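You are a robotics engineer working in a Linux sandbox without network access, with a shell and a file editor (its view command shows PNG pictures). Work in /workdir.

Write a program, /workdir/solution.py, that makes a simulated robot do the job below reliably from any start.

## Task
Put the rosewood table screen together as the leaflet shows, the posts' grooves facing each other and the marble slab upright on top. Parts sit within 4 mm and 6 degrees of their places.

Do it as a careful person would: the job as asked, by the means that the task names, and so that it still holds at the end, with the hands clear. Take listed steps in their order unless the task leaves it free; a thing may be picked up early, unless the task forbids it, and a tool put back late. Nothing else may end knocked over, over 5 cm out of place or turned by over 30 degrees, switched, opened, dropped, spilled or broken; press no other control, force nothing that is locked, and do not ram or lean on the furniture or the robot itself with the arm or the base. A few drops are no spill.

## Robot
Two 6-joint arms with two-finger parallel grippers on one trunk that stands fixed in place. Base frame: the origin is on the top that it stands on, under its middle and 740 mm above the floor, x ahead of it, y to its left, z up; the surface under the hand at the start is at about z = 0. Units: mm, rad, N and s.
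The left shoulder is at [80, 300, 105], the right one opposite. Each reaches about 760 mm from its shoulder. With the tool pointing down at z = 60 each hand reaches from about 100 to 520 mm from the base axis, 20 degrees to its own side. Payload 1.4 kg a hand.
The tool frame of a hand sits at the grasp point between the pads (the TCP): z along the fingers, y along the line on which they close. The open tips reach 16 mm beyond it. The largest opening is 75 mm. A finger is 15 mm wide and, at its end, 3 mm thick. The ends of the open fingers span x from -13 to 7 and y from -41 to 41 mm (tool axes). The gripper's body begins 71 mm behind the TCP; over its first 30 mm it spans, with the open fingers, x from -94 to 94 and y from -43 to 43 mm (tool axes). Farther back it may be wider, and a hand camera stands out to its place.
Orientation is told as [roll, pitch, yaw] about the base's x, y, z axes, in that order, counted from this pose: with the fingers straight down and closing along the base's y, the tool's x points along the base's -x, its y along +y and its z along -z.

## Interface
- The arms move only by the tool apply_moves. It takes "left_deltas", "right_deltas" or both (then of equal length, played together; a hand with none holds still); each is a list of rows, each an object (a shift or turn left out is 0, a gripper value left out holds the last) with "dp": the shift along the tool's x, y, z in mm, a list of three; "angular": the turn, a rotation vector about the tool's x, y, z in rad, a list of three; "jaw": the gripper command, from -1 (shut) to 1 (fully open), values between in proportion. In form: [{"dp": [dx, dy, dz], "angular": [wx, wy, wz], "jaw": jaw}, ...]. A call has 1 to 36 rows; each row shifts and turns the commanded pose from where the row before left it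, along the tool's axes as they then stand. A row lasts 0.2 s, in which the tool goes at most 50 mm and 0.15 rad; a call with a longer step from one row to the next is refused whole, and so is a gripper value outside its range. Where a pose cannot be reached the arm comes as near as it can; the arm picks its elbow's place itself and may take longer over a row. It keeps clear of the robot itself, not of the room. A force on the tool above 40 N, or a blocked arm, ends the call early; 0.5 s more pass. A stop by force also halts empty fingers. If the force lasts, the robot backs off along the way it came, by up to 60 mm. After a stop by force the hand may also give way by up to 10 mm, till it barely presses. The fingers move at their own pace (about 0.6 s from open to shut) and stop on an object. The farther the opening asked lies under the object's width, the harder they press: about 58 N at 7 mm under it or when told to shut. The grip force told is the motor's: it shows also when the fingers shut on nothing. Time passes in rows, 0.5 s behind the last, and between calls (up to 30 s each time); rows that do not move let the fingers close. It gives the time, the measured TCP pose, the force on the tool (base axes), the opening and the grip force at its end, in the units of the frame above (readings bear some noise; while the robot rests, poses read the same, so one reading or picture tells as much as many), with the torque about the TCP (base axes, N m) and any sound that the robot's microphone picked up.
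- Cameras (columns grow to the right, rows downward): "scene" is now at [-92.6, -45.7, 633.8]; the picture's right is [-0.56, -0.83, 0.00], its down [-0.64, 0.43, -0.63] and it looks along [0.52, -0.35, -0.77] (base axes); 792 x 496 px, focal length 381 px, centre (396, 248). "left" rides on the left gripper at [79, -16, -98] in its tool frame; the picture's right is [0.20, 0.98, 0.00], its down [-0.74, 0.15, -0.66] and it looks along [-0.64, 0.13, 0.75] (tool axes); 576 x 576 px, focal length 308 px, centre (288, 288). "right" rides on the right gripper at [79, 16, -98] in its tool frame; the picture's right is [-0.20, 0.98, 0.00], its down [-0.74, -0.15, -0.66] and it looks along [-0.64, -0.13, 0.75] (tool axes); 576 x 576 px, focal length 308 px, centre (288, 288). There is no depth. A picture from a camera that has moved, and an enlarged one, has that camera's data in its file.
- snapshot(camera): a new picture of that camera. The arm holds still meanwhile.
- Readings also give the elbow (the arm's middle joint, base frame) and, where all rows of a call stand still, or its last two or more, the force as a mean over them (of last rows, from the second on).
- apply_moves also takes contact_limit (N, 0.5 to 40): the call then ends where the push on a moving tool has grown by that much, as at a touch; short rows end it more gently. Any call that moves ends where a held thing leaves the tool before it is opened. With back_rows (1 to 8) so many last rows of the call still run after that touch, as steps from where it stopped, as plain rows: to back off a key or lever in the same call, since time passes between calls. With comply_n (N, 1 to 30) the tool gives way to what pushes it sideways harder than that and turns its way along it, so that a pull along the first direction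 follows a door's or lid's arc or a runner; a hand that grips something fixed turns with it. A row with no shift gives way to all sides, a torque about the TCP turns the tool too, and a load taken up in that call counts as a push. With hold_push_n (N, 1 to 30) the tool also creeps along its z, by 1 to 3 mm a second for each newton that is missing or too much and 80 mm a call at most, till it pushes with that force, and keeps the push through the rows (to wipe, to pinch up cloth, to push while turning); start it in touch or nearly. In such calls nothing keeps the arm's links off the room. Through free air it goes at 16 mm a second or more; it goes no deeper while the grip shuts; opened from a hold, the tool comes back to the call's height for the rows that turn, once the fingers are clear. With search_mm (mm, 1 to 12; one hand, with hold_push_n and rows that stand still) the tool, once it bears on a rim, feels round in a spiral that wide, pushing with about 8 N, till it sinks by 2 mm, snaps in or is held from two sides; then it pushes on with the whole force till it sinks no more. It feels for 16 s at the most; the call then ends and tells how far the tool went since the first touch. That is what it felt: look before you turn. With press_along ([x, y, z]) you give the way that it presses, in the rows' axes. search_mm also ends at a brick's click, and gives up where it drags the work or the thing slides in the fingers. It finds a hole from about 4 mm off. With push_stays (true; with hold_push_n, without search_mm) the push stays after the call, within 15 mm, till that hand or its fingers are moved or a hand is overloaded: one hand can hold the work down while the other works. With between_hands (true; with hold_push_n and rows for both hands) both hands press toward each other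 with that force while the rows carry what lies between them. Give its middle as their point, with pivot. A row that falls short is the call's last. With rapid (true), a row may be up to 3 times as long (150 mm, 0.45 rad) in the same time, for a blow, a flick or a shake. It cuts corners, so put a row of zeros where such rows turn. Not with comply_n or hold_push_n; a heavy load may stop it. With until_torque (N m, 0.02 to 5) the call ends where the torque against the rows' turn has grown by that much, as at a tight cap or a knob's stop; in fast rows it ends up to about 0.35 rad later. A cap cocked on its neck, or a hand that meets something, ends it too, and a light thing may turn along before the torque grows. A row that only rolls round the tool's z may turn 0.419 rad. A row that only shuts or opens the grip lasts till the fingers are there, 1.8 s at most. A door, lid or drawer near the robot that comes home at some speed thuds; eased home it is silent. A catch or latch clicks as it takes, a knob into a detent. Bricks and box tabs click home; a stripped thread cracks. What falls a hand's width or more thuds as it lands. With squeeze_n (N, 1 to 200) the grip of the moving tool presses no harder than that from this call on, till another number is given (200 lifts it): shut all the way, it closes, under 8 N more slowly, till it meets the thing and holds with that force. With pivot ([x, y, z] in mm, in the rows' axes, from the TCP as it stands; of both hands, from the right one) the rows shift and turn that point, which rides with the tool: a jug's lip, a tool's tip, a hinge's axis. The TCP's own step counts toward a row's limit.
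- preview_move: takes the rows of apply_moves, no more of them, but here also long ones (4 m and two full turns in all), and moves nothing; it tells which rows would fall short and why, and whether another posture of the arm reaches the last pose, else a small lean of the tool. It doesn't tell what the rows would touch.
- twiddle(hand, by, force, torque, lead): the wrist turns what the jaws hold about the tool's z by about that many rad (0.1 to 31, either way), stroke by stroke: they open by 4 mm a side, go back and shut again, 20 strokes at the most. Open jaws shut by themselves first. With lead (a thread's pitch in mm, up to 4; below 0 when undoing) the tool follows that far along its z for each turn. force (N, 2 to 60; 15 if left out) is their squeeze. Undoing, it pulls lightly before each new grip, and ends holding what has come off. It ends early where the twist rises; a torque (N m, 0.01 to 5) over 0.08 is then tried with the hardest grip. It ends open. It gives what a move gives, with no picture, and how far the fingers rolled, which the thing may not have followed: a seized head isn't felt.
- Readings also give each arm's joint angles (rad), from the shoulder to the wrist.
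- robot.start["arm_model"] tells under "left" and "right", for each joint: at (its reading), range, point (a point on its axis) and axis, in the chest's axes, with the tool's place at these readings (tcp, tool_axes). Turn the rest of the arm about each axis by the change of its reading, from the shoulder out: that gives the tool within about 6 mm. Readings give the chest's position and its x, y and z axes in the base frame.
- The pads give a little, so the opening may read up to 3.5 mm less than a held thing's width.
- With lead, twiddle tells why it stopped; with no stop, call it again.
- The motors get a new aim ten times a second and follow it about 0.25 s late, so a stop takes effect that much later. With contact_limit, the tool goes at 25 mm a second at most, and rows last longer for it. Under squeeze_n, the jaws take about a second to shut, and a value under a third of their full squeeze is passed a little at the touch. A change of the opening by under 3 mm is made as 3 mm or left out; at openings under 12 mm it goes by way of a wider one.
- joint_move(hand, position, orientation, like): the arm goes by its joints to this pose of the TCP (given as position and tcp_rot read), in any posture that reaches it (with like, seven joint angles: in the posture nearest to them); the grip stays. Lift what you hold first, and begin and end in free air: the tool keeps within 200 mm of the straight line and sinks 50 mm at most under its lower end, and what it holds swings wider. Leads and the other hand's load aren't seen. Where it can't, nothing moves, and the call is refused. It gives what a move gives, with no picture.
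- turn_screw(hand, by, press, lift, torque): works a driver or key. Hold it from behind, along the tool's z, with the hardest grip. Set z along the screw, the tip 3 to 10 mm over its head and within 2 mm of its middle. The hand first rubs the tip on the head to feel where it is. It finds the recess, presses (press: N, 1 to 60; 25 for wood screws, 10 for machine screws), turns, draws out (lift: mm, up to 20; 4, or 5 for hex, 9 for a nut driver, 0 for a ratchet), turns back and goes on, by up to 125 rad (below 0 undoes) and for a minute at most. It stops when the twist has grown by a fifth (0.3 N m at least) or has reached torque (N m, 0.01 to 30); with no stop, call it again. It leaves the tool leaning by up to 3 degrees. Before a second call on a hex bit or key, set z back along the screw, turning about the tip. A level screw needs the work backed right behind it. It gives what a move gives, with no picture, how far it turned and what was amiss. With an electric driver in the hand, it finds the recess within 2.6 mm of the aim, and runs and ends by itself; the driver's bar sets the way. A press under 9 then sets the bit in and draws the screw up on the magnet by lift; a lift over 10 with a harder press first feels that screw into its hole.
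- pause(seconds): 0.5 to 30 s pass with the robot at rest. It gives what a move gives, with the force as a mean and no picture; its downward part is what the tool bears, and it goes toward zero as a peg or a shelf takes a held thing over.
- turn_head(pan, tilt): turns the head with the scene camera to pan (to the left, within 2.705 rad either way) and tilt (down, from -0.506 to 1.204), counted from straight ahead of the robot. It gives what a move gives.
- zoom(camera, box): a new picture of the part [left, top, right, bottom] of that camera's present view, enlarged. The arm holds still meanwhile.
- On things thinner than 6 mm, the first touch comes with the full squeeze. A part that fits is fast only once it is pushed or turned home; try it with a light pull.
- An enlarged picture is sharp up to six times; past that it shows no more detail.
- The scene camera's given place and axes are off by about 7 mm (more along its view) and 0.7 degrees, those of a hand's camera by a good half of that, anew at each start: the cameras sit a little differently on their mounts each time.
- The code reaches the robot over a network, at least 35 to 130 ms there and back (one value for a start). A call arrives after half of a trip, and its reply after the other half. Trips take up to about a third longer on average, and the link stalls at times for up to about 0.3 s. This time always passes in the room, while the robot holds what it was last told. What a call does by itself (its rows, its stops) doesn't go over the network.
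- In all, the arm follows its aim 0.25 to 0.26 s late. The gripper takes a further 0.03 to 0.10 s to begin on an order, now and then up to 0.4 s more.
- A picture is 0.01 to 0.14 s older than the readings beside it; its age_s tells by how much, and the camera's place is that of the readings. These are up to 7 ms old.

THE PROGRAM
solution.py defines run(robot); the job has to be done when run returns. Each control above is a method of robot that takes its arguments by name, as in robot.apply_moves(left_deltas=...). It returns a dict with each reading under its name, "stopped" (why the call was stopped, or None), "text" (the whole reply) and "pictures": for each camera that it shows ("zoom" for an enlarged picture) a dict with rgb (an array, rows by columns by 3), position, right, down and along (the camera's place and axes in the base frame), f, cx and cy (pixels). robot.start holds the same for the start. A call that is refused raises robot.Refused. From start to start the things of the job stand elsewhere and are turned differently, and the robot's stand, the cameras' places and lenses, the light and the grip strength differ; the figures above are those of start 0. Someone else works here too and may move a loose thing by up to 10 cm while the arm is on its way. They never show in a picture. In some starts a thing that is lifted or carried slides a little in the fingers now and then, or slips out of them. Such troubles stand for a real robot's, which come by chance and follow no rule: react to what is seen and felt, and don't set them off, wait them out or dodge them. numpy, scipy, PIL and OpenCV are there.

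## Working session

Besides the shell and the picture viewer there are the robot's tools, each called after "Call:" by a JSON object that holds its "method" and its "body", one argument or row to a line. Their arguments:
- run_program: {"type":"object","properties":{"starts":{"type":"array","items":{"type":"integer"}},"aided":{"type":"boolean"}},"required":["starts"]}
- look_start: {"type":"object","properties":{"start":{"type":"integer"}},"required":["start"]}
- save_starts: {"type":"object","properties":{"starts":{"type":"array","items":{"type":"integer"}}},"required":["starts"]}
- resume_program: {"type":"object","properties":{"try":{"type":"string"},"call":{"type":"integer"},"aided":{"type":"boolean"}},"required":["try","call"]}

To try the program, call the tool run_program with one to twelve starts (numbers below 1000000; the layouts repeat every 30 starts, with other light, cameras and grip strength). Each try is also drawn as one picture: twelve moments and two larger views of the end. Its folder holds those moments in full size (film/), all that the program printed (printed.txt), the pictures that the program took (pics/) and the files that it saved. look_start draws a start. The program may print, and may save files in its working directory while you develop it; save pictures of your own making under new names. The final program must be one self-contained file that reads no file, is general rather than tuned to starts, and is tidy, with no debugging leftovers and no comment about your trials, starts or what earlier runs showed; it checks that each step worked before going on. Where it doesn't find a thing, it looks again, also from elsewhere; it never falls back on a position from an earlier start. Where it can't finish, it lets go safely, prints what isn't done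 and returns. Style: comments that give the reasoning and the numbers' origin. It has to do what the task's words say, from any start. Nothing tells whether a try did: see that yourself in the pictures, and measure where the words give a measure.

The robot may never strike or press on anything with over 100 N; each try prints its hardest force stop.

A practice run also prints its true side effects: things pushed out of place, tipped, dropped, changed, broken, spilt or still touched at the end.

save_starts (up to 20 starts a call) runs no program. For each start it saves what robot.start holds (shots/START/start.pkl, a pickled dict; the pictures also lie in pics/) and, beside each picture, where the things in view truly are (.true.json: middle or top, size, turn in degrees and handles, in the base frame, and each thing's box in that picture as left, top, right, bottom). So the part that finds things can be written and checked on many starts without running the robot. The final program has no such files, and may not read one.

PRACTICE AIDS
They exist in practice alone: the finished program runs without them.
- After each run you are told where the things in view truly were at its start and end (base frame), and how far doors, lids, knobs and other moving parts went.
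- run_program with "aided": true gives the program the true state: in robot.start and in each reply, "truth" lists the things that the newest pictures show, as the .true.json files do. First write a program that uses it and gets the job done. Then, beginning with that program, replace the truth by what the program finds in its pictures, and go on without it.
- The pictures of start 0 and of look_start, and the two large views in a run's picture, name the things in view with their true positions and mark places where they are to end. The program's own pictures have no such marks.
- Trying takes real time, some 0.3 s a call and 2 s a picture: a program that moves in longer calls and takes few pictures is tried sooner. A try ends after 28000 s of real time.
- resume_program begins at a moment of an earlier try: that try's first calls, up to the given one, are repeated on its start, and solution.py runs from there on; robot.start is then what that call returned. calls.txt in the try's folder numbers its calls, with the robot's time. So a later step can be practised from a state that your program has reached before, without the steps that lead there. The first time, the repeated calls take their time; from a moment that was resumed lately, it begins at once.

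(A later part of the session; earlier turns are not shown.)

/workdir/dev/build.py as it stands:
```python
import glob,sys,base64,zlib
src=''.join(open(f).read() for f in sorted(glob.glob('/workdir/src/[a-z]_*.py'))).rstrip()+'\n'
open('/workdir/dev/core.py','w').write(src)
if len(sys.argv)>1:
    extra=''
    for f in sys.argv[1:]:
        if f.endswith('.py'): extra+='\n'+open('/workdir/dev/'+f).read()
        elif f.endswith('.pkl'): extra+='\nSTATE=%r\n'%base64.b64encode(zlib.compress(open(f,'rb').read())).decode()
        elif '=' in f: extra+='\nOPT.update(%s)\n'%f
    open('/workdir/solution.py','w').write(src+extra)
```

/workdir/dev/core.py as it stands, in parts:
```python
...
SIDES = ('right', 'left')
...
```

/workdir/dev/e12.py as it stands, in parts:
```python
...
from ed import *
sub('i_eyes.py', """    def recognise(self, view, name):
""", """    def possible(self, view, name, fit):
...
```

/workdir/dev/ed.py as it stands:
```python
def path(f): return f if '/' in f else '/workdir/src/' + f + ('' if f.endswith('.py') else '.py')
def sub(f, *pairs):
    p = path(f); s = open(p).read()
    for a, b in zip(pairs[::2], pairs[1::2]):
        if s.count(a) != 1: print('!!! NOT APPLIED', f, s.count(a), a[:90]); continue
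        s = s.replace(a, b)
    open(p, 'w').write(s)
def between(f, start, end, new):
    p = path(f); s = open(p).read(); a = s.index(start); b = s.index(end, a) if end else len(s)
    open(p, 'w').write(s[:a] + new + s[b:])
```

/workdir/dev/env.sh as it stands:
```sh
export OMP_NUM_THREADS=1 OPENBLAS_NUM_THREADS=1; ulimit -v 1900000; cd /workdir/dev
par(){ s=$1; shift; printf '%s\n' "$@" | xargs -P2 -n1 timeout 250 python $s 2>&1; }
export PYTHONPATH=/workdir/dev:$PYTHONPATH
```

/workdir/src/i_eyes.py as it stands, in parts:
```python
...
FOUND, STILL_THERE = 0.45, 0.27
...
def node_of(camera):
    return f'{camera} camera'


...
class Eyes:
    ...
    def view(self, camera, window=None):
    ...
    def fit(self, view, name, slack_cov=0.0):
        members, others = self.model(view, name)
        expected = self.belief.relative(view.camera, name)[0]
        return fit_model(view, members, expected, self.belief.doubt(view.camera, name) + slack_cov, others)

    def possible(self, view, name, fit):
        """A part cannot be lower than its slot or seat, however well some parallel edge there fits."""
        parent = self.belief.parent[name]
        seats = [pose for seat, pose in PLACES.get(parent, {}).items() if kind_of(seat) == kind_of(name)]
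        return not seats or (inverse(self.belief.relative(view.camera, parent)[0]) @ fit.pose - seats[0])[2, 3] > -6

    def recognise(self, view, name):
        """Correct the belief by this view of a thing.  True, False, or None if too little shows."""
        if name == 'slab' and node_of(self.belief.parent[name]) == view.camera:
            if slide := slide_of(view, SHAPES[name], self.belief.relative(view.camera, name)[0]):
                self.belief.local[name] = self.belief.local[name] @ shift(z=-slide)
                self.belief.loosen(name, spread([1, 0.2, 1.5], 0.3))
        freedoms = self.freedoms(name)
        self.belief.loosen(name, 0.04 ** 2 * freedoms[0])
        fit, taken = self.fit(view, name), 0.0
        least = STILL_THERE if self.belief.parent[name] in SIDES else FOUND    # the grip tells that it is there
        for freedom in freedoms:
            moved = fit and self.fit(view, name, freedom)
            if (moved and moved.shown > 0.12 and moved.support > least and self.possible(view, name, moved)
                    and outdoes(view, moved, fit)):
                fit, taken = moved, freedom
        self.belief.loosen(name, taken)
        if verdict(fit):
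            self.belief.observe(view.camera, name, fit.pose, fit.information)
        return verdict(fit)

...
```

```bash
cd /workdir/dev; . ./env.sh; grep -E "^\[(42[2-9]|43[0-9])\]" ../runs/048_start145/log.txt | grep -v "  at \|fit" | cut -c1-200;  grep -E "^\[54[0-9]\]" ../runs/047_start121/log.txt | grep -v "  at \|fit" | cut -c1-200; grep -n "guarded" ../src/*.py
```

```text
[422]    jaw 34 -> 34.0
[424]    swing right [0.2, -0.53, 2.53, 0.62, -0.03, -0.1] err mrad [-2.8  1.8 -1.5 10.6  2.9  4.5]
[426]    line to [ 264.8 -259.4   39.3] miss [ 1.  -0.9  0.8] F [ 1.5 -0.7  1.3] w 34.0
[428]    line to [ 259.1 -259.6   31. ] miss [-1.7 -0.3 -4.4] F [ 1.8 -0.6  1.6] w 34.0
[428]     learn miss [-1.7 -0.3 -4.4] lead [0. 0. 0. 0. 0. 0.]
[429]    line to [ 259.1 -259.6   31. ] miss [-0.6 -1.4  1.4] F [ 1.6 -0.9  0.8] w 34.0
[429]     learn miss [-0.6 -1.4  1.4] lead [  2.3  -4.6  20.1 -16.5  -2.3   0.8]
[430] ## SHORT 430 ["right hand out of reach, approached as far as the arm can: row 1 (row 1: the arm would meet the robot's body; short by 4.0 mm and 0.0 rad)"]
[430]    line to [ 259.1 -259.6   31. ] miss [-0.9 -1.3  0.6] F [1.  0.2 0.8] w 34.0
[430]     learn miss [-0.9 -1.3  0.6] lead [0. 0. 0. 0. 0. 0.]
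[431] ## SHORT 431 ["right hand out of reach, approached as far as the arm can: row 1 (row 1: the arm would meet the robot's body; short by 4.0 mm and 0.0 rad)"]
[431]    line to [ 259.1 -259.6   31. ] miss [-1.2 -0.9  0. ] F [1.6 0.9 0.4] w 34.0
[431]     learn miss [-1.2 -0.9  0. ] lead [0. 0. 0. 0. 0. 0.]
[431]    settled [-1.2 -0.9  0. ] rot [0.2 0.4 0.2] F [1.6 0.9 0.4]
[432] ## SHORT 432 ["right hand out of reach, approached as far as the arm can: row 1 (row 1: the arm would meet the robot's body; short by 3.0 mm and 0.0 rad)"]
[432]    line to [ 252.5 -260.    21. ] miss [-7.8 -0.9 -9.6] F [-0.7  0.  -0.5] w 34.0
[432]     learn miss [-7.8 -0.9 -9.6] lead [0. 0. 0. 0. 0. 0.]
[433] ## SHORT 433 ["right hand out of reach, approached as far as the arm can: row 1 (row 1: the arm would meet the robot's body; short by 15.0 mm and 0.0 rad)"]
[433]    line to [ 252.5 -260.    21. ] miss [-7.8 -0.9 -9.6] F [-0.7 -2.  -0.2] w 34.0
[433] ## c433 Trouble: the hand does not get to the rail.
[434]    line to [ 278.1 -258.    57.3] miss [ 2.  -0.7  2.9] F [-1.5  0.1 -1.7] w 34.0
[436]    swing right [-0.79, -0.35, 1.4, 1.4, 0.0, 0.0] err mrad [ 0.6  0.7 -4.8  6.9  0.3  0.3]
[436] ## take stock
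[540] ## c540 940s plan(1s) rail:r -> rail tilt 30 drop 0
[540] ways [array([[ -3.8, -21.9,  33.3]]), array([[ 0.,  0., 24.]]), array([[ 0.,  0., 16.]]), array([[ 0.,  0., 40.]])]
[541]    jaw 34 -> 34.0
[543]    swing right [-0.93, -0.68, 2.58, 0.92, -0.39, -0.69] err mrad [ 0.8  4.7  0.2 -1.9 -0.9  1.4]
[545]    line to [ 121.9 -444.1   39.4] miss [ 0.3 -0.3  0.1] F [ 0.4 -0.6  1.1] w 34.0
[547]    line to [ 122.9 -438.    31.1] miss [-0.8 -0.3 -0.6] F [-0.5 -1.   0.9] w 34.0
[547]     learn miss [-0.8 -0.3 -0.6] lead [0. 0. 0. 0. 0. 0.]
[547]    settled [-0.8 -0.3 -0.6] rot [ 0.2 -0.1  0.2] F [-0.5 -1.   0.9]
[548]    line to [ 124.  -431.5   21.1] miss [ 0.   4.5 -6.4] F [-0.8 -1.2  1.2] w 34.0
[548]     learn miss [ 0.   4.5 -6.4] lead [-1.7  0.3  1.2 -1.2 -1.  -0.4]
[549] ## SHORT 549 ["right hand out of reach, approached as far as the arm can: row 1 (row 1: the arm would meet the robot's body; short by 7.0 mm and 0.0 rad)"]
[549]    line to [ 124.  -431.5   21.1] miss [-0.2  4.5 -6.5] F [ 0.1 -0.9  1.7] w 34.0
[549] ## c549 Trouble: the hand does not get to the rail.
../src/c_body.py:69:    def guarded(self, q, margin):
../src/g_plan.py:85:        good = (slack(q) > 0.03) & ~self.arm.guarded(q, min(2 * margin - 7, 10))
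```

```bash
cd /workdir/dev; . ./env.sh; ./lg 48_start136 352 377 "credit" | cut -c1-120 | head -52; echo; ./lg 48_start143 300 320 "credit|fit" | cut -c1-120 | grep -B3 -A3 rub | head -30
```

```text
[352] line to [407. -161.7 79.1] miss [1.2 -0.8 -0.4] F [5. -4.6 1.2] w 7.2
[353] fit 141 c353 l bracket4 True 0.72/0.71/0.72 sh0.38 f 380 [-0. 0. -0. -0.1 0. 0. ]
[353] fit 142 c353 l stand True 0.58/0.57 sh0.29 f 380 [2.1 1.5 0.2 -0. -0.1 -0.1]
[354] line to [405.5 -165.7 73.1] miss [2. -0.6 1.6] F [-1.3 2.6 -1.5] w 7.2
[355] line to [405.5 -165.7 73.1] miss [-0.1 1.4 -2.9] F [3.7 -3.6 0.6] w 7.2
[356] line to [405.5 -165.7 73.1] miss [-1. -0.8 -0.7] F [4.7 -5.2 0.7] w 7.2
[357] line to [405.5 -165.7 73.1] miss [-0.9 0.3 2.2] F [4.6 -3.5 0.3] w 7.2
[357] settled [-0.9 0.2 2.2] rot [0.1 -0. 0.1] F [4.6 -3.5 0.3]
[358] fit 143 c358 s bracket4 True 0.76/0.76/0.77 sh0.16 f 1139 [0.2 -0.2 -0.1 0. 0. -0. ]
[358] fit 144 c358 s stand True 0.52/0.52 sh0.77 f 1139 [0.6 0.1 0. -0. -0. -0.2]
[359] fit 145 c359 l bracket4 True 0.62/0.62/0.62 sh0.38 f 365 [-0. 0. 0. -0. 0.1 0. ]
[359] fit 146 c359 l stand True 0.54/0.56 sh0.26 f 365 [-1.9 -0.8 -0.3 -0. -0. 0.1]
[360] line to [405.8 -166.3 73. ] miss [-0.9 -0.5 1.4] F [3.8 -3.3 1.9] w 7.2
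[361] line to [405.8 -166.3 73. ] miss [-1.1 -1.1 -1.4] F [5.7 -5.2 1.9] w 7.2
[362] line to [405.8 -166.3 73. ] miss [-0.5 -0.3 -0.9] F [4.7 -4.7 -0.1] w 7.2
[362] settled [-0.4 -0.3 -0.9] rot [-0.1 0. 0. ] F [4.7 -4.7 -0.1]
[363] line to [405.8 -166.3 59.5] miss [-0.2 1.8 -5.3] F [3.9 -3.8 1.9] w 7.2
[364] line to [405.8 -166.3 64.9] miss [2.6 -2.3 1.2] F [-5.9 5.4 1.6] w 7.2
[364] ## rub 1.6 [-0.5 2.2 -5.4] -> [2.8 -2.6 -4.1]
[365] line to [405.8 -166.3 63.6] miss [0.7 -2.5 0.5] F [-6.7 6.7 2.5] w 7.2
[365] ## rub 2.4 [2.8 -2.6 -4.1] -> [1. -2.9 -3.6]
[366] line to [405.8 -166.3 63.1] miss [0.9 -1.9 -0.5] F [-5.6 5.6 2.1] w 7.2
[366] ## rub 3.2 [1. -2.9 -3.6] -> [0.9 -2. -4. ]
[367] line to [406.7 -162.9 63.5] miss [-0.3 3.1 -3.7] F [4.3 -2.9 0.9] w 7.2
[368] line to [406.7 -162.9 63.5] miss [-0.2 0.8 0.2] F [-4.5 3.8 1.8] w 7.2
[368] ## rub 2.4 [1.8 1.4 -4. ] -> [0.1 0.8 -3.8]
[369] line to [408.8 -168.6 63.3] miss [1. 2.8 -1.5] F [6.6 -4.9 3.2] w 7.2
[370] line to [408.8 -168.6 63.3] miss [-0.7 0. -1. ] F [-1.7 0.8 1.6] w 7.2
[370] ## rub 2.4 [2.2 -4.9 -3.8] -> [-0.9 -0. -4.8]
[371] line to [402. -166.8 64.3] miss [0.6 1.9 1.3] F [4.1 -3.7 0.4] w 7.2
[372] line to [402. -166.8 64.3] miss [2.9 -4.5 13. ] F [-6.3 5.9 -0.5] w 7.2
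[372] ## rub 2.4 [-7.6 1.7 -4.8] -> [3.5 -6. 8.6]
[373] line to [402. -166.8 48.5] miss [1.4 -0.1 -1.9] F [4.3 -2.6 5.8] w 7.2
[374] line to [400.6 -166.7 50.4] miss [-0.6 -0.7 -0.1] F [-4.4 3. 1. ] w 7.2
[375] jaw 20 -> 20.1
[376] line to [405.2 -149.4 59.3] miss [-0.8 2.6 2. ] F [3.2 -3.8 1.1] w 20.1
[377] line to [422.5 -83.7 93.3] miss [-1.2 1.1 2. ] F [4.1 -3.5 0.1] w 20.1
```

```bash
cd /workdir/dev; . ./env.sh; cat > e13.py <<'EOF'
import sys; sys.path.insert(0,'/workdir/dev')
from ed import *
sub('i_eyes.py', """        least = STILL_THERE if self.belief.parent[name] in SIDES else FOUND    # the grip tells that it is there
        for freedom in freedoms:
            moved = fit and self.fit(view, name, freedom)
            if (moved and moved.shown > 0.12 and moved.support > least and self.possible(view, name, moved)
""", """        # The grip tells that a held part is there.  Where it is, the head may judge only if much of it shows.
        held = self.belief.parent[name] in SIDES
        least, shown = STILL_THERE if held else FOUND, 0.45 if held and view.camera == node_of('scene') else 0.12
        for freedom in freedoms:
            moved = fit and self.fit(view, name, freedom)
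            if (moved and moved.shown > shown and moved.support > least and self.possible(view, name, moved)
""")
EOF
python e13.py; python build.py dbg.py maxtroubles=6
```

```text
(no output)
```

Call:
{"method": "run_program", "body": {
  "starts": [150,151,152,153,154,155,156,157,158,159]
}}

```text
start 150: the program ran to its end; ended at 1002 s after 632 calls; force stops 0; side effects: none; picture: runs/049_start150/film.png
truly, at the start (base frame, mm): screen stand middle [209.0, -312.0, 14.0], turned 92.0 degrees; grooved post middle [225.0, -521.0, 9.0], turned 76.0 degrees; grooved post middle [335.0, -563.0, 9.0], turned 73.0 degrees; carved bracket middle [184.0, -18.0, 46.0], turned -166.0 degrees; carved bracket middle [193.0, -57.0, 46.0], turned -166.0 degrees; carved bracket middle [203.0, -96.0, 46.0], turned -166.0 degrees; carved bracket middle [212.0, -135.0, 46.0], turned -166.0 degrees; carved panel middle [245.0, -65.0, 25.0], turned -76.0 degrees; cross rail middle [44.0, -519.0, 8.0], turned -98.0 degrees; marble slab middle [289.0, -54.0, 89.0], turned -76.0 degrees; large cap block middle [413.0, 260.0, 18.0], turned -82.0 degrees; small block middle [306.0, 275.0, 11.0], turned -6.0 degrees; column plinth middle [328.0, 400.0, 69.0], turned -90.0 degrees; leaflet middle [551.0, -316.0, 133.0], turned -104.0 degrees; small block middle [378.0, 175.0, 11.0], turned 10.0 degrees; small block middle [306.0, 207.0, 11.0], turned -87.0 degrees
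truly, at the end (base frame, mm): screen stand middle [341.0, -304.0, 14.0], turned -27.0 degrees; grooved post middle [411.0, -341.0, 82.0], turned 152.0 degrees; grooved post middle [272.0, -268.0, 82.0], turned -27.0 degrees; carved bracket middle [424.0, -314.0, 53.0], turned 63.0 degrees; carved bracket middle [286.0, -243.0, 53.0], turned 63.0 degrees; carved bracket middle [259.0, -294.0, 53.0], turned -118.0 degrees; carved bracket middle [397.0, -366.0, 53.0], turned -117.0 degrees; cross rail middle [342.0, -305.0, 74.0], turned -28.0 degrees; marble slab middle [342.0, -305.0, 164.0], turned 152.0 degrees; column plinth middle [328.0, 400.0, 69.0], turned -90.0 degrees; small block middle [306.0, 275.0, 11.0], turned -6.0 degrees; small block middle [238.0, 275.0, 11.0], turned -83.0 degrees; large cap block middle [413.0, 260.0, 18.0], turned -82.0 degrees; small block middle [306.0, 207.0, 11.0], turned -87.0 degrees; small block middle [238.0, 207.0, 11.0], turned 5.0 degrees; small block middle [378.0, 175.0, 11.0], turned 10.0 degrees
c536 The rail does not go home.
c632 The screen is put together.
sdr> sdr> p1r* p2r> p2r p2r b1r b2r b3r> b3r b4r> b4r plr rlr********* sbr
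end calls 632 pics 189 real 1185s sim 1001s

start 151: the program ran to its end; ended at 1022 s after 658 calls; force stops 0; side effects: none; picture: runs/049_start151/film.png
truly, at the start (base frame, mm): screen stand middle [229.0, -199.0, 14.0], turned -82.0 degrees; grooved post middle [340.0, -385.0, 9.0], turned 86.0 degrees; grooved post middle [280.0, -416.0, 9.0], turned 79.0 degrees; carved bracket middle [145.0, 70.0, 46.0], turned -146.0 degrees; carved bracket middle [167.0, 37.0, 46.0], turned -146.0 degrees; carved bracket middle [190.0, 4.0, 46.0], turned -146.0 degrees; carved bracket middle [212.0, -29.0, 46.0], turned -146.0 degrees; carved panel middle [218.0, 48.0, 25.0], turned -56.0 degrees; cross rail middle [120.0, -441.0, 8.0], turned 80.0 degrees; marble slab middle [256.0, 74.0, 89.0], turned -56.0 degrees; small block middle [378.0, 275.0, 11.0], turned 10.0 degrees; large cap block middle [413.0, 360.0, 18.0], turned -82.0 degrees; small block middle [388.0, 210.0, 11.0], turned -76.0 degrees; small block middle [306.0, 307.0, 11.0], turned -87.0 degrees; leaflet middle [548.0, -311.0, 133.0], turned -109.0 degrees; small block middle [306.0, 239.0, 11.0], turned -99.0 degrees
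truly, at the end (base frame, mm): screen stand middle [316.0, -144.0, 14.0], turned -2.0 degrees; grooved post middle [238.0, -141.0, 82.0], turned -2.0 degrees; grooved post middle [394.0, -146.0, 82.0], turned 178.0 degrees; carved bracket middle [395.0, -118.0, 53.0], turned 88.0 degrees; carved bracket middle [239.0, -112.0, 53.0], turned 88.0 degrees; carved bracket middle [237.0, -171.0, 53.0], turned -92.0 degrees; carved panel middle [316.0, -144.0, 47.0], turned 178.0 degrees; cross rail middle [315.0, -144.0, 74.0], turned 178.0 degrees; marble slab middle [317.0, -144.0, 164.0], turned 178.0 degrees; small block middle [306.0, 375.0, 11.0], turned -6.0 degrees; small block middle [238.0, 375.0, 11.0], turned -83.0 degrees; small block middle [306.0, 307.0, 11.0], turned -87.0 degrees; small block middle [238.0, 307.0, 11.0], turned 5.0 degrees; column plinth middle [328.0, 500.0, 69.0], turned -90.0 degrees; large cap block middle [413.0, 360.0, 18.0], turned -82.0 degrees; small block middle [306.0, 239.0, 11.0], turned -99.0 degrees
SHORT 493 ["right hand out of reach, approached as far as the arm can: row 1 (row 1: the arm would meet the robot's body; short by 6.0 mm and 0.0 rad)"]
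c493 Trouble: the hand does not get to the rail.
c658 The screen is put together.
sdr> sdr> p2r* p1r* p1r b1r b2r b3r> b3r*** b4l> b4l> b4r plr rlr rlr rlr sbr
end calls 658 pics 193 real 1231s sim 1022s

start 152: the program ran to its end; ended at 1291 s after 910 calls; force stops 0; side effects: none; picture: runs/049_start152/film.png
truly, at the start (base frame, mm): screen stand middle [247.0, -188.0, 14.0], turned -143.0 degrees; grooved post middle [194.0, -400.0, 9.0], turned 89.0 degrees; grooved post middle [252.0, -411.0, 9.0], turned 99.0 degrees; carved bracket middle [140.0, 107.0, 46.0], turned 174.0 degrees; carved bracket middle [136.0, 67.0, 46.0], turned 174.0 degrees; carved bracket middle [132.0, 28.0, 46.0], turned 174.0 degrees; carved bracket middle [128.0, -12.0, 46.0], turned 174.0 degrees; carved panel middle [182.0, 43.0, 25.0], turned -96.0 degrees; cross rail middle [347.0, -389.0, 8.0], turned -125.0 degrees; marble slab middle [228.0, 38.0, 89.0], turned -96.0 degrees; large cap block middle [363.0, 360.0, 18.0], turned -82.0 degrees; small block middle [328.0, 275.0, 11.0], turned 10.0 degrees; small block middle [338.0, 210.0, 11.0], turned -76.0 degrees; leaflet middle [511.0, -197.0, 133.0], turned -89.0 degrees; small block middle [256.0, 307.0, 11.0], turned -87.0 degrees; small block middle [256.0, 239.0, 11.0], turned -99.0 degrees
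truly, at the end (base frame, mm): screen stand middle [295.0, -164.0, 14.0], turned 180.0 degrees; grooved post middle [373.0, -164.0, 82.0], turned 180.0 degrees; grooved post middle [217.0, -164.0, 82.0], turned 0.0 degrees; carved bracket middle [373.0, -193.0, 53.0], turned -90.0 degrees; carved bracket middle [373.0, -135.0, 53.0], turned 92.0 degrees; carved bracket middle [217.0, -193.0, 53.0], turned -90.0 degrees; carved bracket middle [217.0, -135.0, 53.0], turned 90.0 degrees; carved panel middle [196.0, -5.0, 25.0], turned -91.0 degrees; cross rail middle [295.0, -164.0, 36.0], turned -180.0 degrees; marble slab middle [229.0, 38.0, 89.0], turned -95.0 degrees; small block middle [256.0, 375.0, 11.0], turned -6.0 degrees; large cap block middle [363.0, 360.0, 18.0], turned -82.0 degrees; small block middle [256.0, 307.0, 11.0], turned -87.0 degrees; small block middle [188.0, 375.0, 11.0], turned -83.0 degrees; small block middle [328.0, 275.0, 11.0], turned 10.0 degrees; small block middle [188.0, 307.0, 11.0], turned 5.0 degrees
c482 Trouble: the right arm was stopped in row 5 (right hand): the held thing left the tool; the commanded pose is now the measured one.
c539 Trouble: not found: panel.
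c592 Trouble: not found: panel.
c736 Trouble: not found: rail.
c789 Trouble: not found: rail.
c851 Trouble: not found: rail.
c908 Trouble: not found: rail.
EXC SystemError('max troubles')
sdr> sdr> p1r> p1r* p2r p2r* b1l> b4r b1r> b1r b2r> b2r b3l> b3l* plr rlr
end calls 910 pics 332 real 1391s sim 1291s

start 153: the program ran to its end; ended at 998 s after 631 calls; force stops 0; side effects: none; picture: runs/049_start153/film.png
truly, at the start (base frame, mm): screen stand middle [277.0, 34.0, 14.0], turned -122.0 degrees; grooved post middle [159.0, -185.0, 9.0], turned 122.0 degrees; grooved post middle [256.0, -196.0, 9.0], turned 91.0 degrees; carved bracket middle [266.0, 318.0, 46.0], turned -171.0 degrees; carved bracket middle [272.0, 278.0, 46.0], turned -171.0 degrees; carved bracket middle [279.0, 239.0, 46.0], turned -171.0 degrees; carved bracket middle [285.0, 200.0, 46.0], turned -171.0 degrees; carved panel middle [323.0, 266.0, 25.0], turned -81.0 degrees; cross rail middle [348.0, -186.0, 8.0], turned 62.0 degrees; marble slab middle [368.0, 274.0, 89.0], turned -81.0 degrees; slotted holder middle [319.0, 266.0, 11.0], turned -81.0 degrees; small block middle [338.0, 460.0, 11.0], turned -76.0 degrees; small block middle [188.0, 489.0, 11.0], turned -102.0 degrees; leaflet middle [545.0, 31.0, 133.0], turned -82.0 degrees; small block middle [256.0, 557.0, 11.0], turned -87.0 degrees; large cap block middle [363.0, 610.0, 18.0], turned -82.0 degrees
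truly, at the end (base frame, mm): screen stand middle [322.0, 3.0, 14.0], turned 178.0 degrees; grooved post middle [242.0, 5.0, 82.0], turned -2.0 degrees; grooved post middle [400.0, 1.0, 82.0], turned 178.0 degrees; carved bracket middle [243.0, -24.0, 53.0], turned -90.0 degrees; carved bracket middle [399.0, -28.0, 53.0], turned -92.0 degrees; carved bracket middle [400.0, 30.0, 53.0], turned 88.0 degrees; carved bracket middle [245.0, 34.0, 53.0], turned 88.0 degrees; carved panel middle [322.0, 3.0, 47.0], turned -2.0 degrees; cross rail middle [322.0, 3.0, 74.0], turned -1.0 degrees; marble slab middle [319.0, 3.0, 164.0], turned 179.0 degrees; small block middle [256.0, 489.0, 11.0], turned -99.0 degrees; small block middle [188.0, 489.0, 11.0], turned -102.0 degrees; small block middle [338.0, 460.0, 11.0], turned -76.0 degrees; small block middle [256.0, 557.0, 11.0], turned -87.0 degrees; small block middle [328.0, 525.0, 11.0], turned 10.0 degrees; slotted holder middle [322.0, 266.0, 11.0], turned -81.0 degrees
c113 Trouble: the right arm was stopped in row 8 (right hand): the held thing left the tool; the commanded pose is now the measured one.
c631 The screen is put together.
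sdr> sdr> p2r p1r p1r p1r b1l b1l b2l b3l> b3r b4l> b4r* pll rlr sbr sbr
end calls 631 pics 190 real 1205s sim 998s

start 154: the program ran to its end; ended at 966 s after 621 calls; force stops 0; side effects: none; picture: runs/049_start154/film.png
truly, at the start (base frame, mm): screen stand middle [254.0, -291.0, 14.0], turned 137.0 degrees; grooved post middle [141.0, -495.0, 9.0], turned 68.0 degrees; grooved post middle [324.0, -572.0, 9.0], turned 81.0 degrees; carved bracket middle [272.0, -1.0, 46.0], turned -166.0 degrees; carved bracket middle [282.0, -40.0, 46.0], turned -166.0 degrees; carved bracket middle [291.0, -79.0, 46.0], turned -166.0 degrees; carved bracket middle [301.0, -118.0, 46.0], turned -166.0 degrees; carved panel middle [333.0, -48.0, 25.0], turned -76.0 degrees; cross rail middle [407.0, -563.0, 8.0], turned -81.0 degrees; marble slab middle [378.0, -37.0, 89.0], turned -76.0 degrees; large cap block middle [413.0, 260.0, 18.0], turned -82.0 degrees; small block middle [306.0, 275.0, 11.0], turned -6.0 degrees; leaflet middle [542.0, -257.0, 133.0], turned -88.0 degrees; column plinth middle [328.0, 400.0, 69.0], turned -90.0 degrees; small block middle [378.0, 175.0, 11.0], turned 10.0 degrees; small block middle [306.0, 207.0, 11.0], turned -87.0 degrees
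truly, at the end (base frame, mm): screen stand middle [335.0, -278.0, 14.0], turned 149.0 degrees; grooved post middle [403.0, -317.0, 82.0], turned 149.0 degrees; grooved post middle [267.0, -237.0, 82.0], turned -30.0 degrees; carved bracket middle [417.0, -292.0, 53.0], turned 59.0 degrees; carved bracket middle [283.0, -213.0, 53.0], turned 60.0 degrees; carved bracket middle [387.0, -342.0, 53.0], turned -121.0 degrees; carved bracket middle [253.0, -263.0, 53.0], turned -120.0 degrees; carved panel middle [335.0, -277.0, 47.0], turned 150.0 degrees; cross rail middle [336.0, -278.0, 74.0], turned -30.0 degrees; marble slab middle [334.0, -276.0, 164.0], turned 150.0 degrees; column plinth middle [328.0, 400.0, 69.0], turned -90.0 degrees; small block middle [306.0, 275.0, 11.0], turned -6.0 degrees; small block middle [238.0, 275.0, 11.0], turned -83.0 degrees; large cap block middle [413.0, 260.0, 18.0], turned -82.0 degrees; small block middle [306.0, 207.0, 11.0], turned -87.0 degrees; small block middle [238.0, 207.0, 11.0], turned 5.0 degrees
c621 The screen is put together.
sdr> sdr> p1r> p1r p2r> p2r p2r b1r b2r b3l b3l b4r> b4r plr rlr sbr**
end calls 621 pics 185 real 1149s sim 966s

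start 155: the program ran to its end; ended at 996 s after 637 calls; force stops 0; side effects: none; picture: runs/049_start155/film.png
truly, at the start (base frame, mm): screen stand middle [304.0, -107.0, 14.0], turned 171.0 degrees; grooved post middle [335.0, -412.0, 9.0], turned 91.0 degrees; grooved post middle [200.0, -392.0, 9.0], turned 59.0 degrees; carved bracket middle [324.0, 147.0, 46.0], turned -173.0 degrees; carved bracket middle [329.0, 107.0, 46.0], turned -173.0 degrees; carved bracket middle [334.0, 67.0, 46.0], turned -173.0 degrees; carved bracket middle [338.0, 28.0, 46.0], turned -173.0 degrees; carved panel middle [379.0, 93.0, 25.0], turned -83.0 degrees; cross rail middle [346.0, -259.0, 8.0], turned -137.0 degrees; marble slab middle [425.0, 98.0, 89.0], turned -83.0 degrees; small block middle [378.0, 325.0, 11.0], turned 10.0 degrees; small block middle [388.0, 260.0, 11.0], turned -76.0 degrees; small block middle [306.0, 289.0, 11.0], turned -99.0 degrees; large cap block middle [413.0, 410.0, 18.0], turned -82.0 degrees; small block middle [306.0, 357.0, 11.0], turned -87.0 degrees; small block middle [306.0, 425.0, 11.0], turned -6.0 degrees
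truly, at the end (base frame, mm): screen stand middle [306.0, -108.0, 14.0], turned 170.0 degrees; grooved post middle [229.0, -93.0, 82.0], turned -10.0 degrees; grooved post middle [384.0, -121.0, 82.0], turned 170.0 degrees; carved bracket middle [388.0, -93.0, 53.0], turned 80.0 degrees; carved bracket middle [235.0, -65.0, 53.0], turned 78.0 degrees; carved bracket middle [377.0, -150.0, 53.0], turned -100.0 degrees; carved bracket middle [224.0, -123.0, 53.0], turned -100.0 degrees; carved panel middle [306.0, -107.0, 47.0], turned 170.0 degrees; cross rail middle [305.0, -107.0, 74.0], turned 170.0 degrees; marble slab middle [308.0, -107.0, 164.0], turned -10.0 degrees; small block middle [306.0, 357.0, 11.0], turned -87.0 degrees; small block middle [238.0, 357.0, 11.0], turned 5.0 degrees; small block middle [306.0, 425.0, 11.0], turned -6.0 degrees; small block middle [238.0, 425.0, 11.0], turned -83.0 degrees; small block middle [306.0, 289.0, 11.0], turned -99.0 degrees; small block middle [238.0, 289.0, 11.0], turned -102.0 degrees
c456 Trouble: the rail is not where it was.
c637 The screen is put together.
p2r p2r p2r p1r> p1r p1r b1r* b2r* b3l b3l* b4l plr rlr rlr sbl sbr**
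end calls 637 pics 188 real 1198s sim 996s

start 156: the program ran to its end; ended at 920 s after 624 calls; force stops 0; side effects: none; picture: runs/049_start156/film.png
truly, at the start (base frame, mm): screen stand middle [257.0, -329.0, 14.0], turned -94.0 degrees; grooved post middle [117.0, -469.0, 9.0], turned 63.0 degrees; grooved post middle [192.0, -515.0, 9.0], turned 86.0 degrees; carved bracket middle [327.0, -24.0, 46.0], turned 172.0 degrees; carved bracket middle [321.0, -64.0, 46.0], turned 172.0 degrees; carved bracket middle [315.0, -103.0, 46.0], turned 172.0 degrees; carved bracket middle [309.0, -143.0, 46.0], turned 172.0 degrees; carved panel middle [365.0, -90.0, 25.0], turned -98.0 degrees; cross rail middle [539.0, -577.0, 8.0], turned 39.0 degrees; marble slab middle [411.0, -97.0, 89.0], turned -98.0 degrees; large cap block middle [413.0, 260.0, 18.0], turned -82.0 degrees; small block middle [306.0, 275.0, 11.0], turned -6.0 degrees; column plinth middle [328.0, 400.0, 69.0], turned -90.0 degrees; small block middle [378.0, 175.0, 11.0], turned 10.0 degrees; small block middle [306.0, 207.0, 11.0], turned -87.0 degrees; leaflet middle [571.0, -257.0, 133.0], turned -90.0 degrees
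truly, at the end (base frame, mm): screen stand middle [336.0, -357.0, 14.0], turned -46.0 degrees; grooved post middle [281.0, -300.0, 82.0], turned -46.0 degrees; grooved post middle [390.0, -412.0, 82.0], turned 134.0 degrees; carved bracket middle [411.0, -392.0, 53.0], turned 44.0 degrees; carved bracket middle [302.0, -280.0, 53.0], turned 44.0 degrees; carved bracket middle [261.0, -321.0, 53.0], turned -136.0 degrees; carved bracket middle [369.0, -433.0, 53.0], turned -136.0 degrees; carved panel middle [336.0, -357.0, 47.0], turned 134.0 degrees; cross rail middle [335.0, -356.0, 74.0], turned -46.0 degrees; marble slab middle [336.0, -356.0, 164.0], turned 134.0 degrees; column plinth middle [328.0, 400.0, 69.0], turned -90.0 degrees; small block middle [306.0, 275.0, 11.0], turned -6.0 degrees; small block middle [238.0, 275.0, 11.0], turned -83.0 degrees; large cap block middle [413.0, 260.0, 18.0], turned -82.0 degrees; small block middle [306.0, 207.0, 11.0], turned -87.0 degrees; small block middle [238.0, 207.0, 11.0], turned 5.0 degrees
c624 The screen is put together.
sdr> sdr> p2r p2r p1r> p1r p1r b1r b2r* b3r> b3r b4r> b4r plr rlr> rlr sbr
end calls 624 pics 176 real 1097s sim 920s

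start 157: the program ran to its end; ended at 1098 s after 705 calls; force stops 0; side effects: none; picture: runs/049_start157/film.png
truly, at the start (base frame, mm): screen stand middle [276.0, -239.0, 14.0], turned 75.0 degrees; grooved post middle [172.0, -434.0, 9.0], turned 95.0 degrees; grooved post middle [274.0, -437.0, 9.0], turned 78.0 degrees; carved bracket middle [146.0, 56.0, 46.0], turned -163.0 degrees; carved bracket middle [157.0, 17.0, 46.0], turned -163.0 degrees; carved bracket middle [169.0, -21.0, 46.0], turned -163.0 degrees; carved bracket middle [180.0, -59.0, 46.0], turned -163.0 degrees; carved panel middle [209.0, 12.0, 25.0], turned -73.0 degrees; cross rail middle [376.0, -465.0, 8.0], turned 63.0 degrees; marble slab middle [253.0, 25.0, 89.0], turned -73.0 degrees; small block middle [378.0, 275.0, 11.0], turned 10.0 degrees; large cap block middle [413.0, 360.0, 18.0], turned -82.0 degrees; small block middle [388.0, 210.0, 11.0], turned -76.0 degrees; small block middle [306.0, 307.0, 11.0], turned -87.0 degrees; small block middle [306.0, 239.0, 11.0], turned -99.0 degrees; small block middle [306.0, 375.0, 11.0], turned -6.0 degrees
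truly, at the end (base frame, mm): screen stand middle [342.0, -280.0, 14.0], turned -30.0 degrees; grooved post middle [275.0, -240.0, 82.0], turned -30.0 degrees; grooved post middle [410.0, -318.0, 82.0], turned 150.0 degrees; carved bracket middle [424.0, -293.0, 53.0], turned 60.0 degrees; carved bracket middle [289.0, -216.0, 53.0], turned 60.0 degrees; carved bracket middle [395.0, -343.0, 53.0], turned -120.0 degrees; carved bracket middle [260.0, -266.0, 53.0], turned -120.0 degrees; carved panel middle [343.0, -280.0, 47.0], turned 150.0 degrees; cross rail middle [342.0, -279.0, 74.0], turned 150.0 degrees; marble slab middle [343.0, -280.0, 164.0], turned 150.0 degrees; small block middle [306.0, 375.0, 11.0], turned -6.0 degrees; small block middle [238.0, 375.0, 11.0], turned -83.0 degrees; small block middle [306.0, 307.0, 11.0], turned -87.0 degrees; small block middle [238.0, 307.0, 11.0], turned 5.0 degrees; column plinth middle [328.0, 500.0, 69.0], turned -90.0 degrees; large cap block middle [413.0, 360.0, 18.0], turned -82.0 degrees
c705 The screen is put together.
sdr> sdr> p2r p1r> p1r p1r b1r b2r> b2r b3l> b3l> b3r b4r> b4r plr rlr sbr
end calls 705 pics 214 real 1242s sim 1098s

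start 158: the program ran to its end; ended at 927 s after 567 calls; force stops 0; side effects: none; picture: runs/049_start158/film.png
truly, at the start (base frame, mm): screen stand middle [273.0, -202.0, 14.0], turned 74.0 degrees; grooved post middle [174.0, -445.0, 9.0], turned 62.0 degrees; grooved post middle [390.0, -440.0, 9.0], turned 94.0 degrees; carved bracket middle [306.0, 103.0, 46.0], turned -178.0 degrees; carved bracket middle [307.0, 63.0, 46.0], turned -178.0 degrees; carved bracket middle [308.0, 23.0, 46.0], turned -178.0 degrees; carved bracket middle [309.0, -17.0, 46.0], turned -178.0 degrees; carved panel middle [355.0, 44.0, 25.0], turned -88.0 degrees; cross rail middle [116.0, -108.0, 8.0], turned -68.0 degrees; marble slab middle [401.0, 46.0, 89.0], turned -88.0 degrees; small block middle [378.0, 275.0, 11.0], turned 10.0 degrees; large cap block middle [413.0, 360.0, 18.0], turned -82.0 degrees; leaflet middle [532.0, -305.0, 133.0], turned -89.0 degrees; small block middle [388.0, 210.0, 11.0], turned -76.0 degrees; small block middle [306.0, 307.0, 11.0], turned -87.0 degrees; small block middle [306.0, 239.0, 11.0], turned -99.0 degrees
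truly, at the end (base frame, mm): screen stand middle [305.0, -218.0, 14.0], turned -13.0 degrees; grooved post middle [229.0, -200.0, 82.0], turned -13.0 degrees; grooved post middle [381.0, -236.0, 82.0], turned 167.0 degrees; carved bracket middle [388.0, -207.0, 53.0], turned 77.0 degrees; carved bracket middle [236.0, -172.0, 53.0], turned 75.0 degrees; carved bracket middle [223.0, -229.0, 53.0], turned -103.0 degrees; carved panel middle [305.0, -218.0, 47.0], turned 167.0 degrees; cross rail middle [305.0, -218.0, 74.0], turned 167.0 degrees; marble slab middle [305.0, -218.0, 164.0], turned 167.0 degrees; small block middle [306.0, 375.0, 11.0], turned -6.0 degrees; small block middle [238.0, 375.0, 11.0], turned -83.0 degrees; small block middle [306.0, 307.0, 11.0], turned -87.0 degrees; small block middle [238.0, 307.0, 11.0], turned 5.0 degrees; column plinth middle [328.0, 500.0, 69.0], turned -90.0 degrees; large cap block middle [413.0, 360.0, 18.0], turned -82.0 degrees; small block middle [306.0, 239.0, 11.0], turned -99.0 degrees
c128 Trouble: the post2 is not where it was.
c567 The screen is put together.
sdr> sdr> p1r* p2r p2r> p2r p2r b1r b2r b3l b3l* b4l plr rlr sbr
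end calls 567 pics 167 real 1109s sim 927s

start 159: the program ran to its end; ended at 960 s after 617 calls; force stops 0; side effects: none; picture: runs/049_start159/film.png
truly, at the start (base frame, mm): screen stand middle [201.0, -191.0, 14.0], turned 83.0 degrees; grooved post middle [162.0, -377.0, 9.0], turned 84.0 degrees; grooved post middle [252.0, -406.0, 9.0], turned 81.0 degrees; carved bracket middle [263.0, 102.0, 46.0], turned 162.0 degrees; carved bracket middle [251.0, 64.0, 46.0], turned 162.0 degrees; carved bracket middle [239.0, 26.0, 46.0], turned 162.0 degrees; carved bracket middle [227.0, -12.0, 46.0], turned 162.0 degrees; carved panel middle [291.0, 30.0, 25.0], turned -108.0 degrees; cross rail middle [394.0, -279.0, 8.0], turned 136.0 degrees; marble slab middle [334.0, 16.0, 89.0], turned -108.0 degrees; small block middle [378.0, 325.0, 11.0], turned 10.0 degrees; small block middle [388.0, 260.0, 11.0], turned -76.0 degrees; small block middle [306.0, 289.0, 11.0], turned -99.0 degrees; small block middle [306.0, 357.0, 11.0], turned -87.0 degrees; large cap block middle [413.0, 410.0, 18.0], turned -82.0 degrees; small block middle [306.0, 425.0, 11.0], turned -6.0 degrees
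truly, at the end (base frame, mm): screen stand middle [317.0, -140.0, 14.0], turned 1.0 degrees; grooved post middle [239.0, -142.0, 82.0], turned 1.0 degrees; grooved post middle [395.0, -138.0, 82.0], turned -179.0 degrees; carved bracket middle [395.0, -110.0, 53.0], turned 91.0 degrees; carved bracket middle [239.0, -113.0, 53.0], turned 92.0 degrees; carved bracket middle [240.0, -171.0, 53.0], turned -89.0 degrees; carved panel middle [317.0, -140.0, 47.0], turned -179.0 degrees; cross rail middle [317.0, -140.0, 74.0], turned -179.0 degrees; marble slab middle [317.0, -140.0, 164.0], turned -179.0 degrees; small block middle [306.0, 357.0, 11.0], turned -87.0 degrees; small block middle [306.0, 289.0, 11.0], turned -99.0 degrees; small block middle [238.0, 289.0, 11.0], turned -102.0 degrees; small block middle [378.0, 325.0, 11.0], turned 10.0 degrees; large cap block middle [413.0, 410.0, 18.0], turned -82.0 degrees; small block middle [388.0, 260.0, 11.0], turned -76.0 degrees; leaflet middle [602.0, 550.0, 133.0], turned -90.0 degrees
c193 Trouble: the right arm was stopped in row 7 (right hand): the held thing left the tool; the commanded pose is now the measured one.
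c617 The screen is put together.
rlr> sdr> p1r p1r p2r> p2r p2r p2r b1r b2r* b3l b3l* b4l plr rlr sbr
end calls 617 pics 180 real 1122s sim 960s
```

View /workdir/runs/049_start152/film.png

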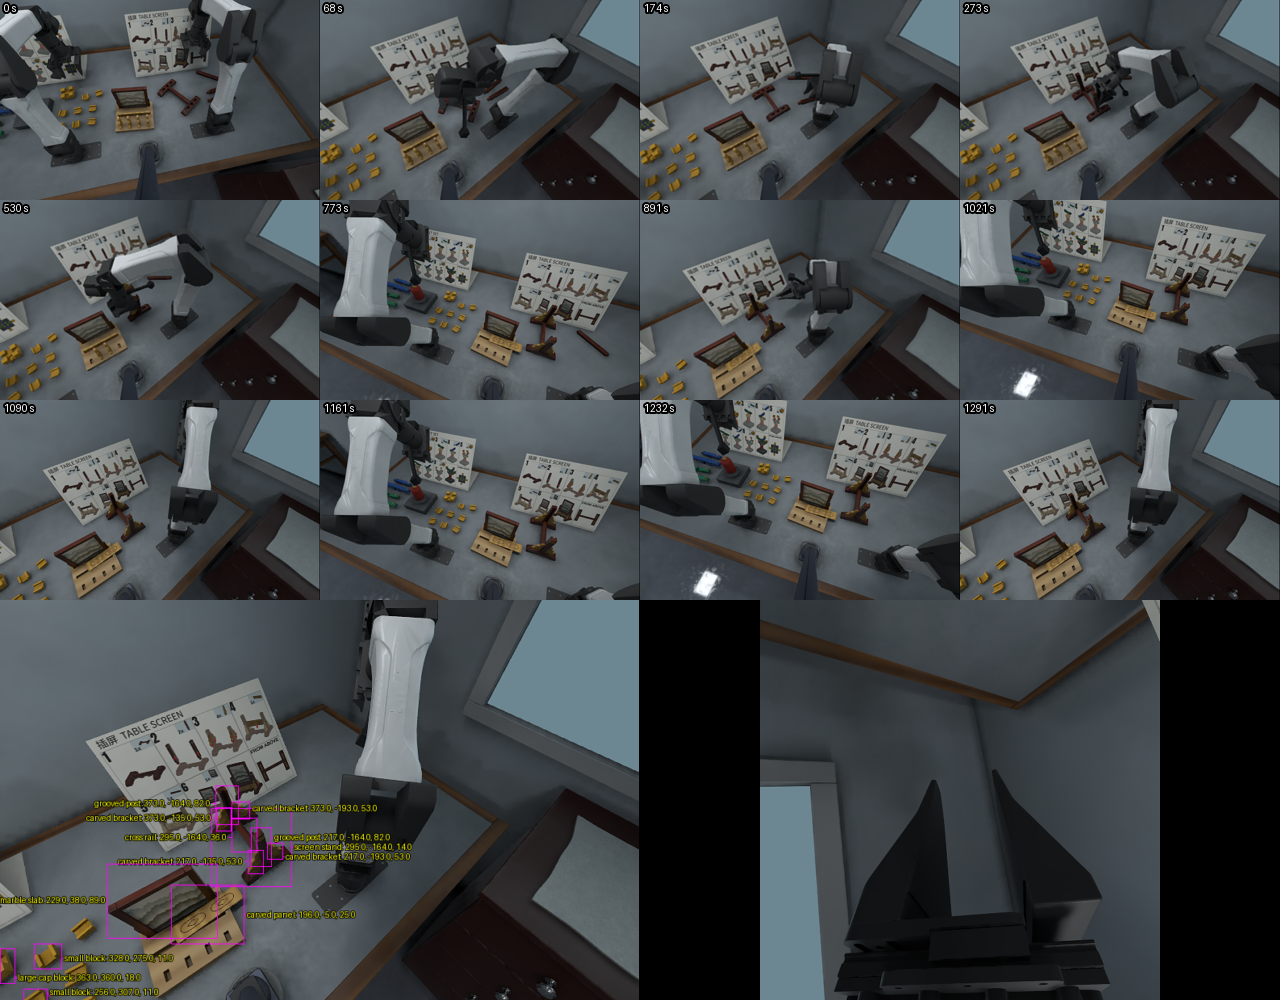

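```bash
cd /workdir/dev; . ./env.sh; ./lg 49_start152 466 670 "settled|jaw|tops|holder True|stand True|holder None|stand None" | cut -c1-140 | head -70
```

```text
[472] fit 172 c472 r panel True 0.54/0.54/0.55 sh0.67 f 308 [-0.5 0. -0.1 0. 0.5 -0.1]
[473] line to [177.8 34.8 65.7] miss [-0.2 -0.1 2.3] F [-0.4 -0.7 1. ] w 20.2
[474] fit 174 c474 r panel True 0.58/0.58/0.59 sh0.86 f 308 [-0.1 -0.1 0. -0. -0. -0. ]
[475] line to [178.1 34.9 55.7] miss [-0.4 0.6 1.2] F [0.4 0.2 1. ] w 20.2
[476] line to [178.1 34.9 43.7] miss [0.3 1.1 0.7] F [-0.1 -0.4 1.8] w 20.2
[478] line to [172.3 34.5 71. ] miss [0.9 1. 0.6] F [0.7 -0.3 -3.5] w 7.0
[479] line to [158.2 51.3 104.4] miss [-0.2 0.5 1.9] F [-0.1 -2.3 -2. ] w 7.0
[480] fit 175 c480 r panel True 0.62/0.64/0.64 sh0.73 f 504 [0.9 -0.1 0.5 -0.1 -0.4 0.1]
[481] fit 176 c481 s post1 True 0.80/0.79/0.80/0.79 sh0.15 f 1208 [0.1 -0. -0. 0.1 0.4 -0. ]
[481] fit 177 c481 s post2 True-MOVED 0.17/0.50/0.31/0.50 sh0.22 f 1208 [0.3 1. -0. -0.5 0.3 -0.3]
[482] ## STOP apply_moves stopped in row 5 (right hand): the held thing left the tool; the commanded pose is now the measured one
[482] ## c482 Trouble: the right arm was stopped in row 5 (right hand): the held thing left the tool; the commanded pose is now the measured
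[485] ## take stock
[488] fit 181 c488 s rail True 0.80/0.81 sh1.00 f 1710 [0.7 0.4 -0. -0. -0. 0. ]
[493] credit panel support 0.20 match 1.00 size 188 -> 0
[493] fit 182 c493 s panel id 0.20 sh1.00 f 1679 [-1.9 1.4 -1. -21.2 -4. 4.5]
[494] fit 183 c494 s panel id 0.22 sh0.35 f 1720 [5.8 3.1 -35.8 -2. 0.1 -1. ]
[499] fit 186 c499 r panel id 0.35 sh0.42 f 1184 [-1.4 -1. -12.2 -8.8 3.3 -1.7]
[500] credit panel support 0.06 match 1.00 size 58 -> 0
[500] fit 187 c500 r panel id 0.06 sh0.38 f 1090 [-0. -0.4 19.8 0.2 0. 0.1]
[505] fit 190 c505 l rail True 0.82/0.82 sh0.52 f 308 [-2.2 0.6 0.6 -0.1 -0. -0.1]
[506] credit panel support 0.24 match 0.14 size 189 -> 0
[506] fit 191 c506 l panel id 0.24 sh0.65 f 987 [-1.5 -2.1 8.8 12.3 -2.9 1.3]
[507] fit 192 c507 l panel id 0.44 sh0.21 f 1531 [0. -0.1 -35.5 0.1 -0. 0. ]
[514] fit 195 c514 r panel id 0.36 sh0.29 f 1070 [-2.9 0. -14.5 -1.9 4.4 -1.1]
[520] fit 198 c520 r rail True 0.88/0.88 sh0.46 f 308 [-0.2 -0. -0. 0. 0. -0.2]
[522] fit 199 c522 r panel id 0.42 sh0.83 f 879 [0. 0.2 -33.2 0. -0. -0.1]
[525] fit 200 c525 r rail True-MOVED 0.55/0.61 sh0.16 f 308 [1.3 -6.4 0. -0. -0. -4.7]
[532] fit 203 c532 r panel id 0.24 sh0.83 f 653 [-0. 0.2 -30.4 -0.2 0. 0. ]
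[537] fit 206 c537 l rail True 0.84/0.84 sh0.71 f 308 [-1.3 6. -0.3 0. -0.1 4.8]
[538] credit panel support 0.25 match 0.17 size 184 -> 0
[538] fit 207 c538 l panel id 0.25 sh0.63 f 699 [1.7 -3.9 8.2 15. 1.6 -0.8]
[539] fit 208 c539 l panel id 0.37 sh0.34 f 1117 [-0. -0.1 -34.8 0.1 0. -0. ]
[539] ## c539 Trouble: not found: panel.
[541] ## take stock
[550] credit rail support 0.80 match 0.96 size 246 -> 322
[550] fit 211 c550 s rail id 0.80 sh1.00 f 1710 [3.7 -1.1 -0.3 -0. 0. 1.1]
[551] credit panel support 0.21 match 1.00 size 188 -> 0
[551] fit 212 c551 s panel id 0.21 sh1.00 f 1686 [-1.9 1.3 -1.5 -21.1 -4.1 4.4]
[552] fit 213 c552 s panel id 0.22 sh0.38 f 1710 [4.7 2.7 -30.6 -1.6 -0. -0.6]
[557] credit panel support 0.17 match 1.00 size 128 -> 0
[557] fit 216 c557 r panel id 0.17 sh0.59 f 987 [0.9 1.7 3.1 -14.9 4.5 -3.6]
[562] credit panel support 0.17 match 1.00 size 127 -> 0
[562] fit 219 c562 r panel id 0.17 sh0.59 f 987 [0.8 1.8 3. -15.1 4.1 -3.3]
[569] credit panel support 0.29 match 0.33 size 218 -> 0
[569] fit 221 c569 l panel id 0.29 sh0.81 f 766 [-3.1 -2. 9.4 3.7 -1.7 4. ]
[573] fit 224 c573 l rail True 0.88/0.88 sh1.00 f 308 [-0.9 0.4 -0.4 -0. 0.2 0. ]
[574] fit 225 c574 l panel id 0.19 sh0.20 f 678 [-1.3 -0.5 -1.8 7.5 -3.9 -0.7]
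[575] fit 226 c575 l panel id 0.44 sh0.71 f 807 [0.5 -0.4 -14.1 0.4 0. -0. ]
[580] fit 227 c580 r rail True 0.74/0.72 sh0.26 f 308 [-2. -0.2 0.2 -0. 0.2 0. ]
[586] credit panel support 0.21 match 1.00 size 198 -> 0
[586] fit 230 c586 r panel id 0.21 sh0.76 f 1026 [-0.3 2. -0.3 6.2 -2. 3.3]
[587] fit 231 c587 r panel id 0.43 sh0.63 f 673 [0.3 0.2 -26.7 -0.2 -0. -0.1]
[590] fit 232 c590 r rail True 0.89/0.90 sh0.45 f 308 [0. 1.2 0.5 0.1 0. -0.2]
[592] ## c592 Trouble: not found: panel.
[594] ## take stock
[599] fit 235 c599 s rail True 0.83/0.83 sh1.00 f 1720 [-0. 0.1 -0.1 0. 0. 0. ]
[604] credit panel support 0.20 match 1.00 size 188 -> 0
[604] fit 236 c604 s panel id 0.20 sh1.00 f 1679 [-1.4 1.2 -1.4 -20.7 -2.6 3.8]
[605] fit 237 c605 s panel id 0.21 sh0.38 f 1720 [4.6 2.6 -30.5 -1.6 -0. -0.4]
[610] credit panel support 0.27 match 0.00 size 227 -> 0
[610] fit 240 c610 r panel id 0.27 sh0.89 f 1225 [1.5 0.1 6.1 4.6 6.5 -0. ]
[616] credit panel support 0.20 match 0.01 size 190 -> 0
[616] fit 243 c616 r panel id 0.20 sh0.89 f 950 [-0.1 1. -1.1 -19.8 -0.4 1.9]
[622] fit 246 c622 l rail True 0.94/0.94 sh0.41 f 308 [-0.1 0.2 0. -0. 0. -0.1]
[623] credit panel support 0.26 match 0.10 size 184 -> 0
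[623] fit 247 c623 l panel id 0.26 sh0.63 f 762 [1. -4.7 6.2 20.2 -1.9 1.4]
[624] fit 248 c624 l panel id 0.45 sh0.15 f 1131 [-0. -0.1 -35.2 0.1 0.1 -0. ]
[629] fit 251 c629 r rail True 0.90/0.90 sh1.00 f 308 [0. 0.1 -0.3 -0. 0.1 0. ]
[631] credit panel support 0.37 match 1.00 size 105 -> 210
```

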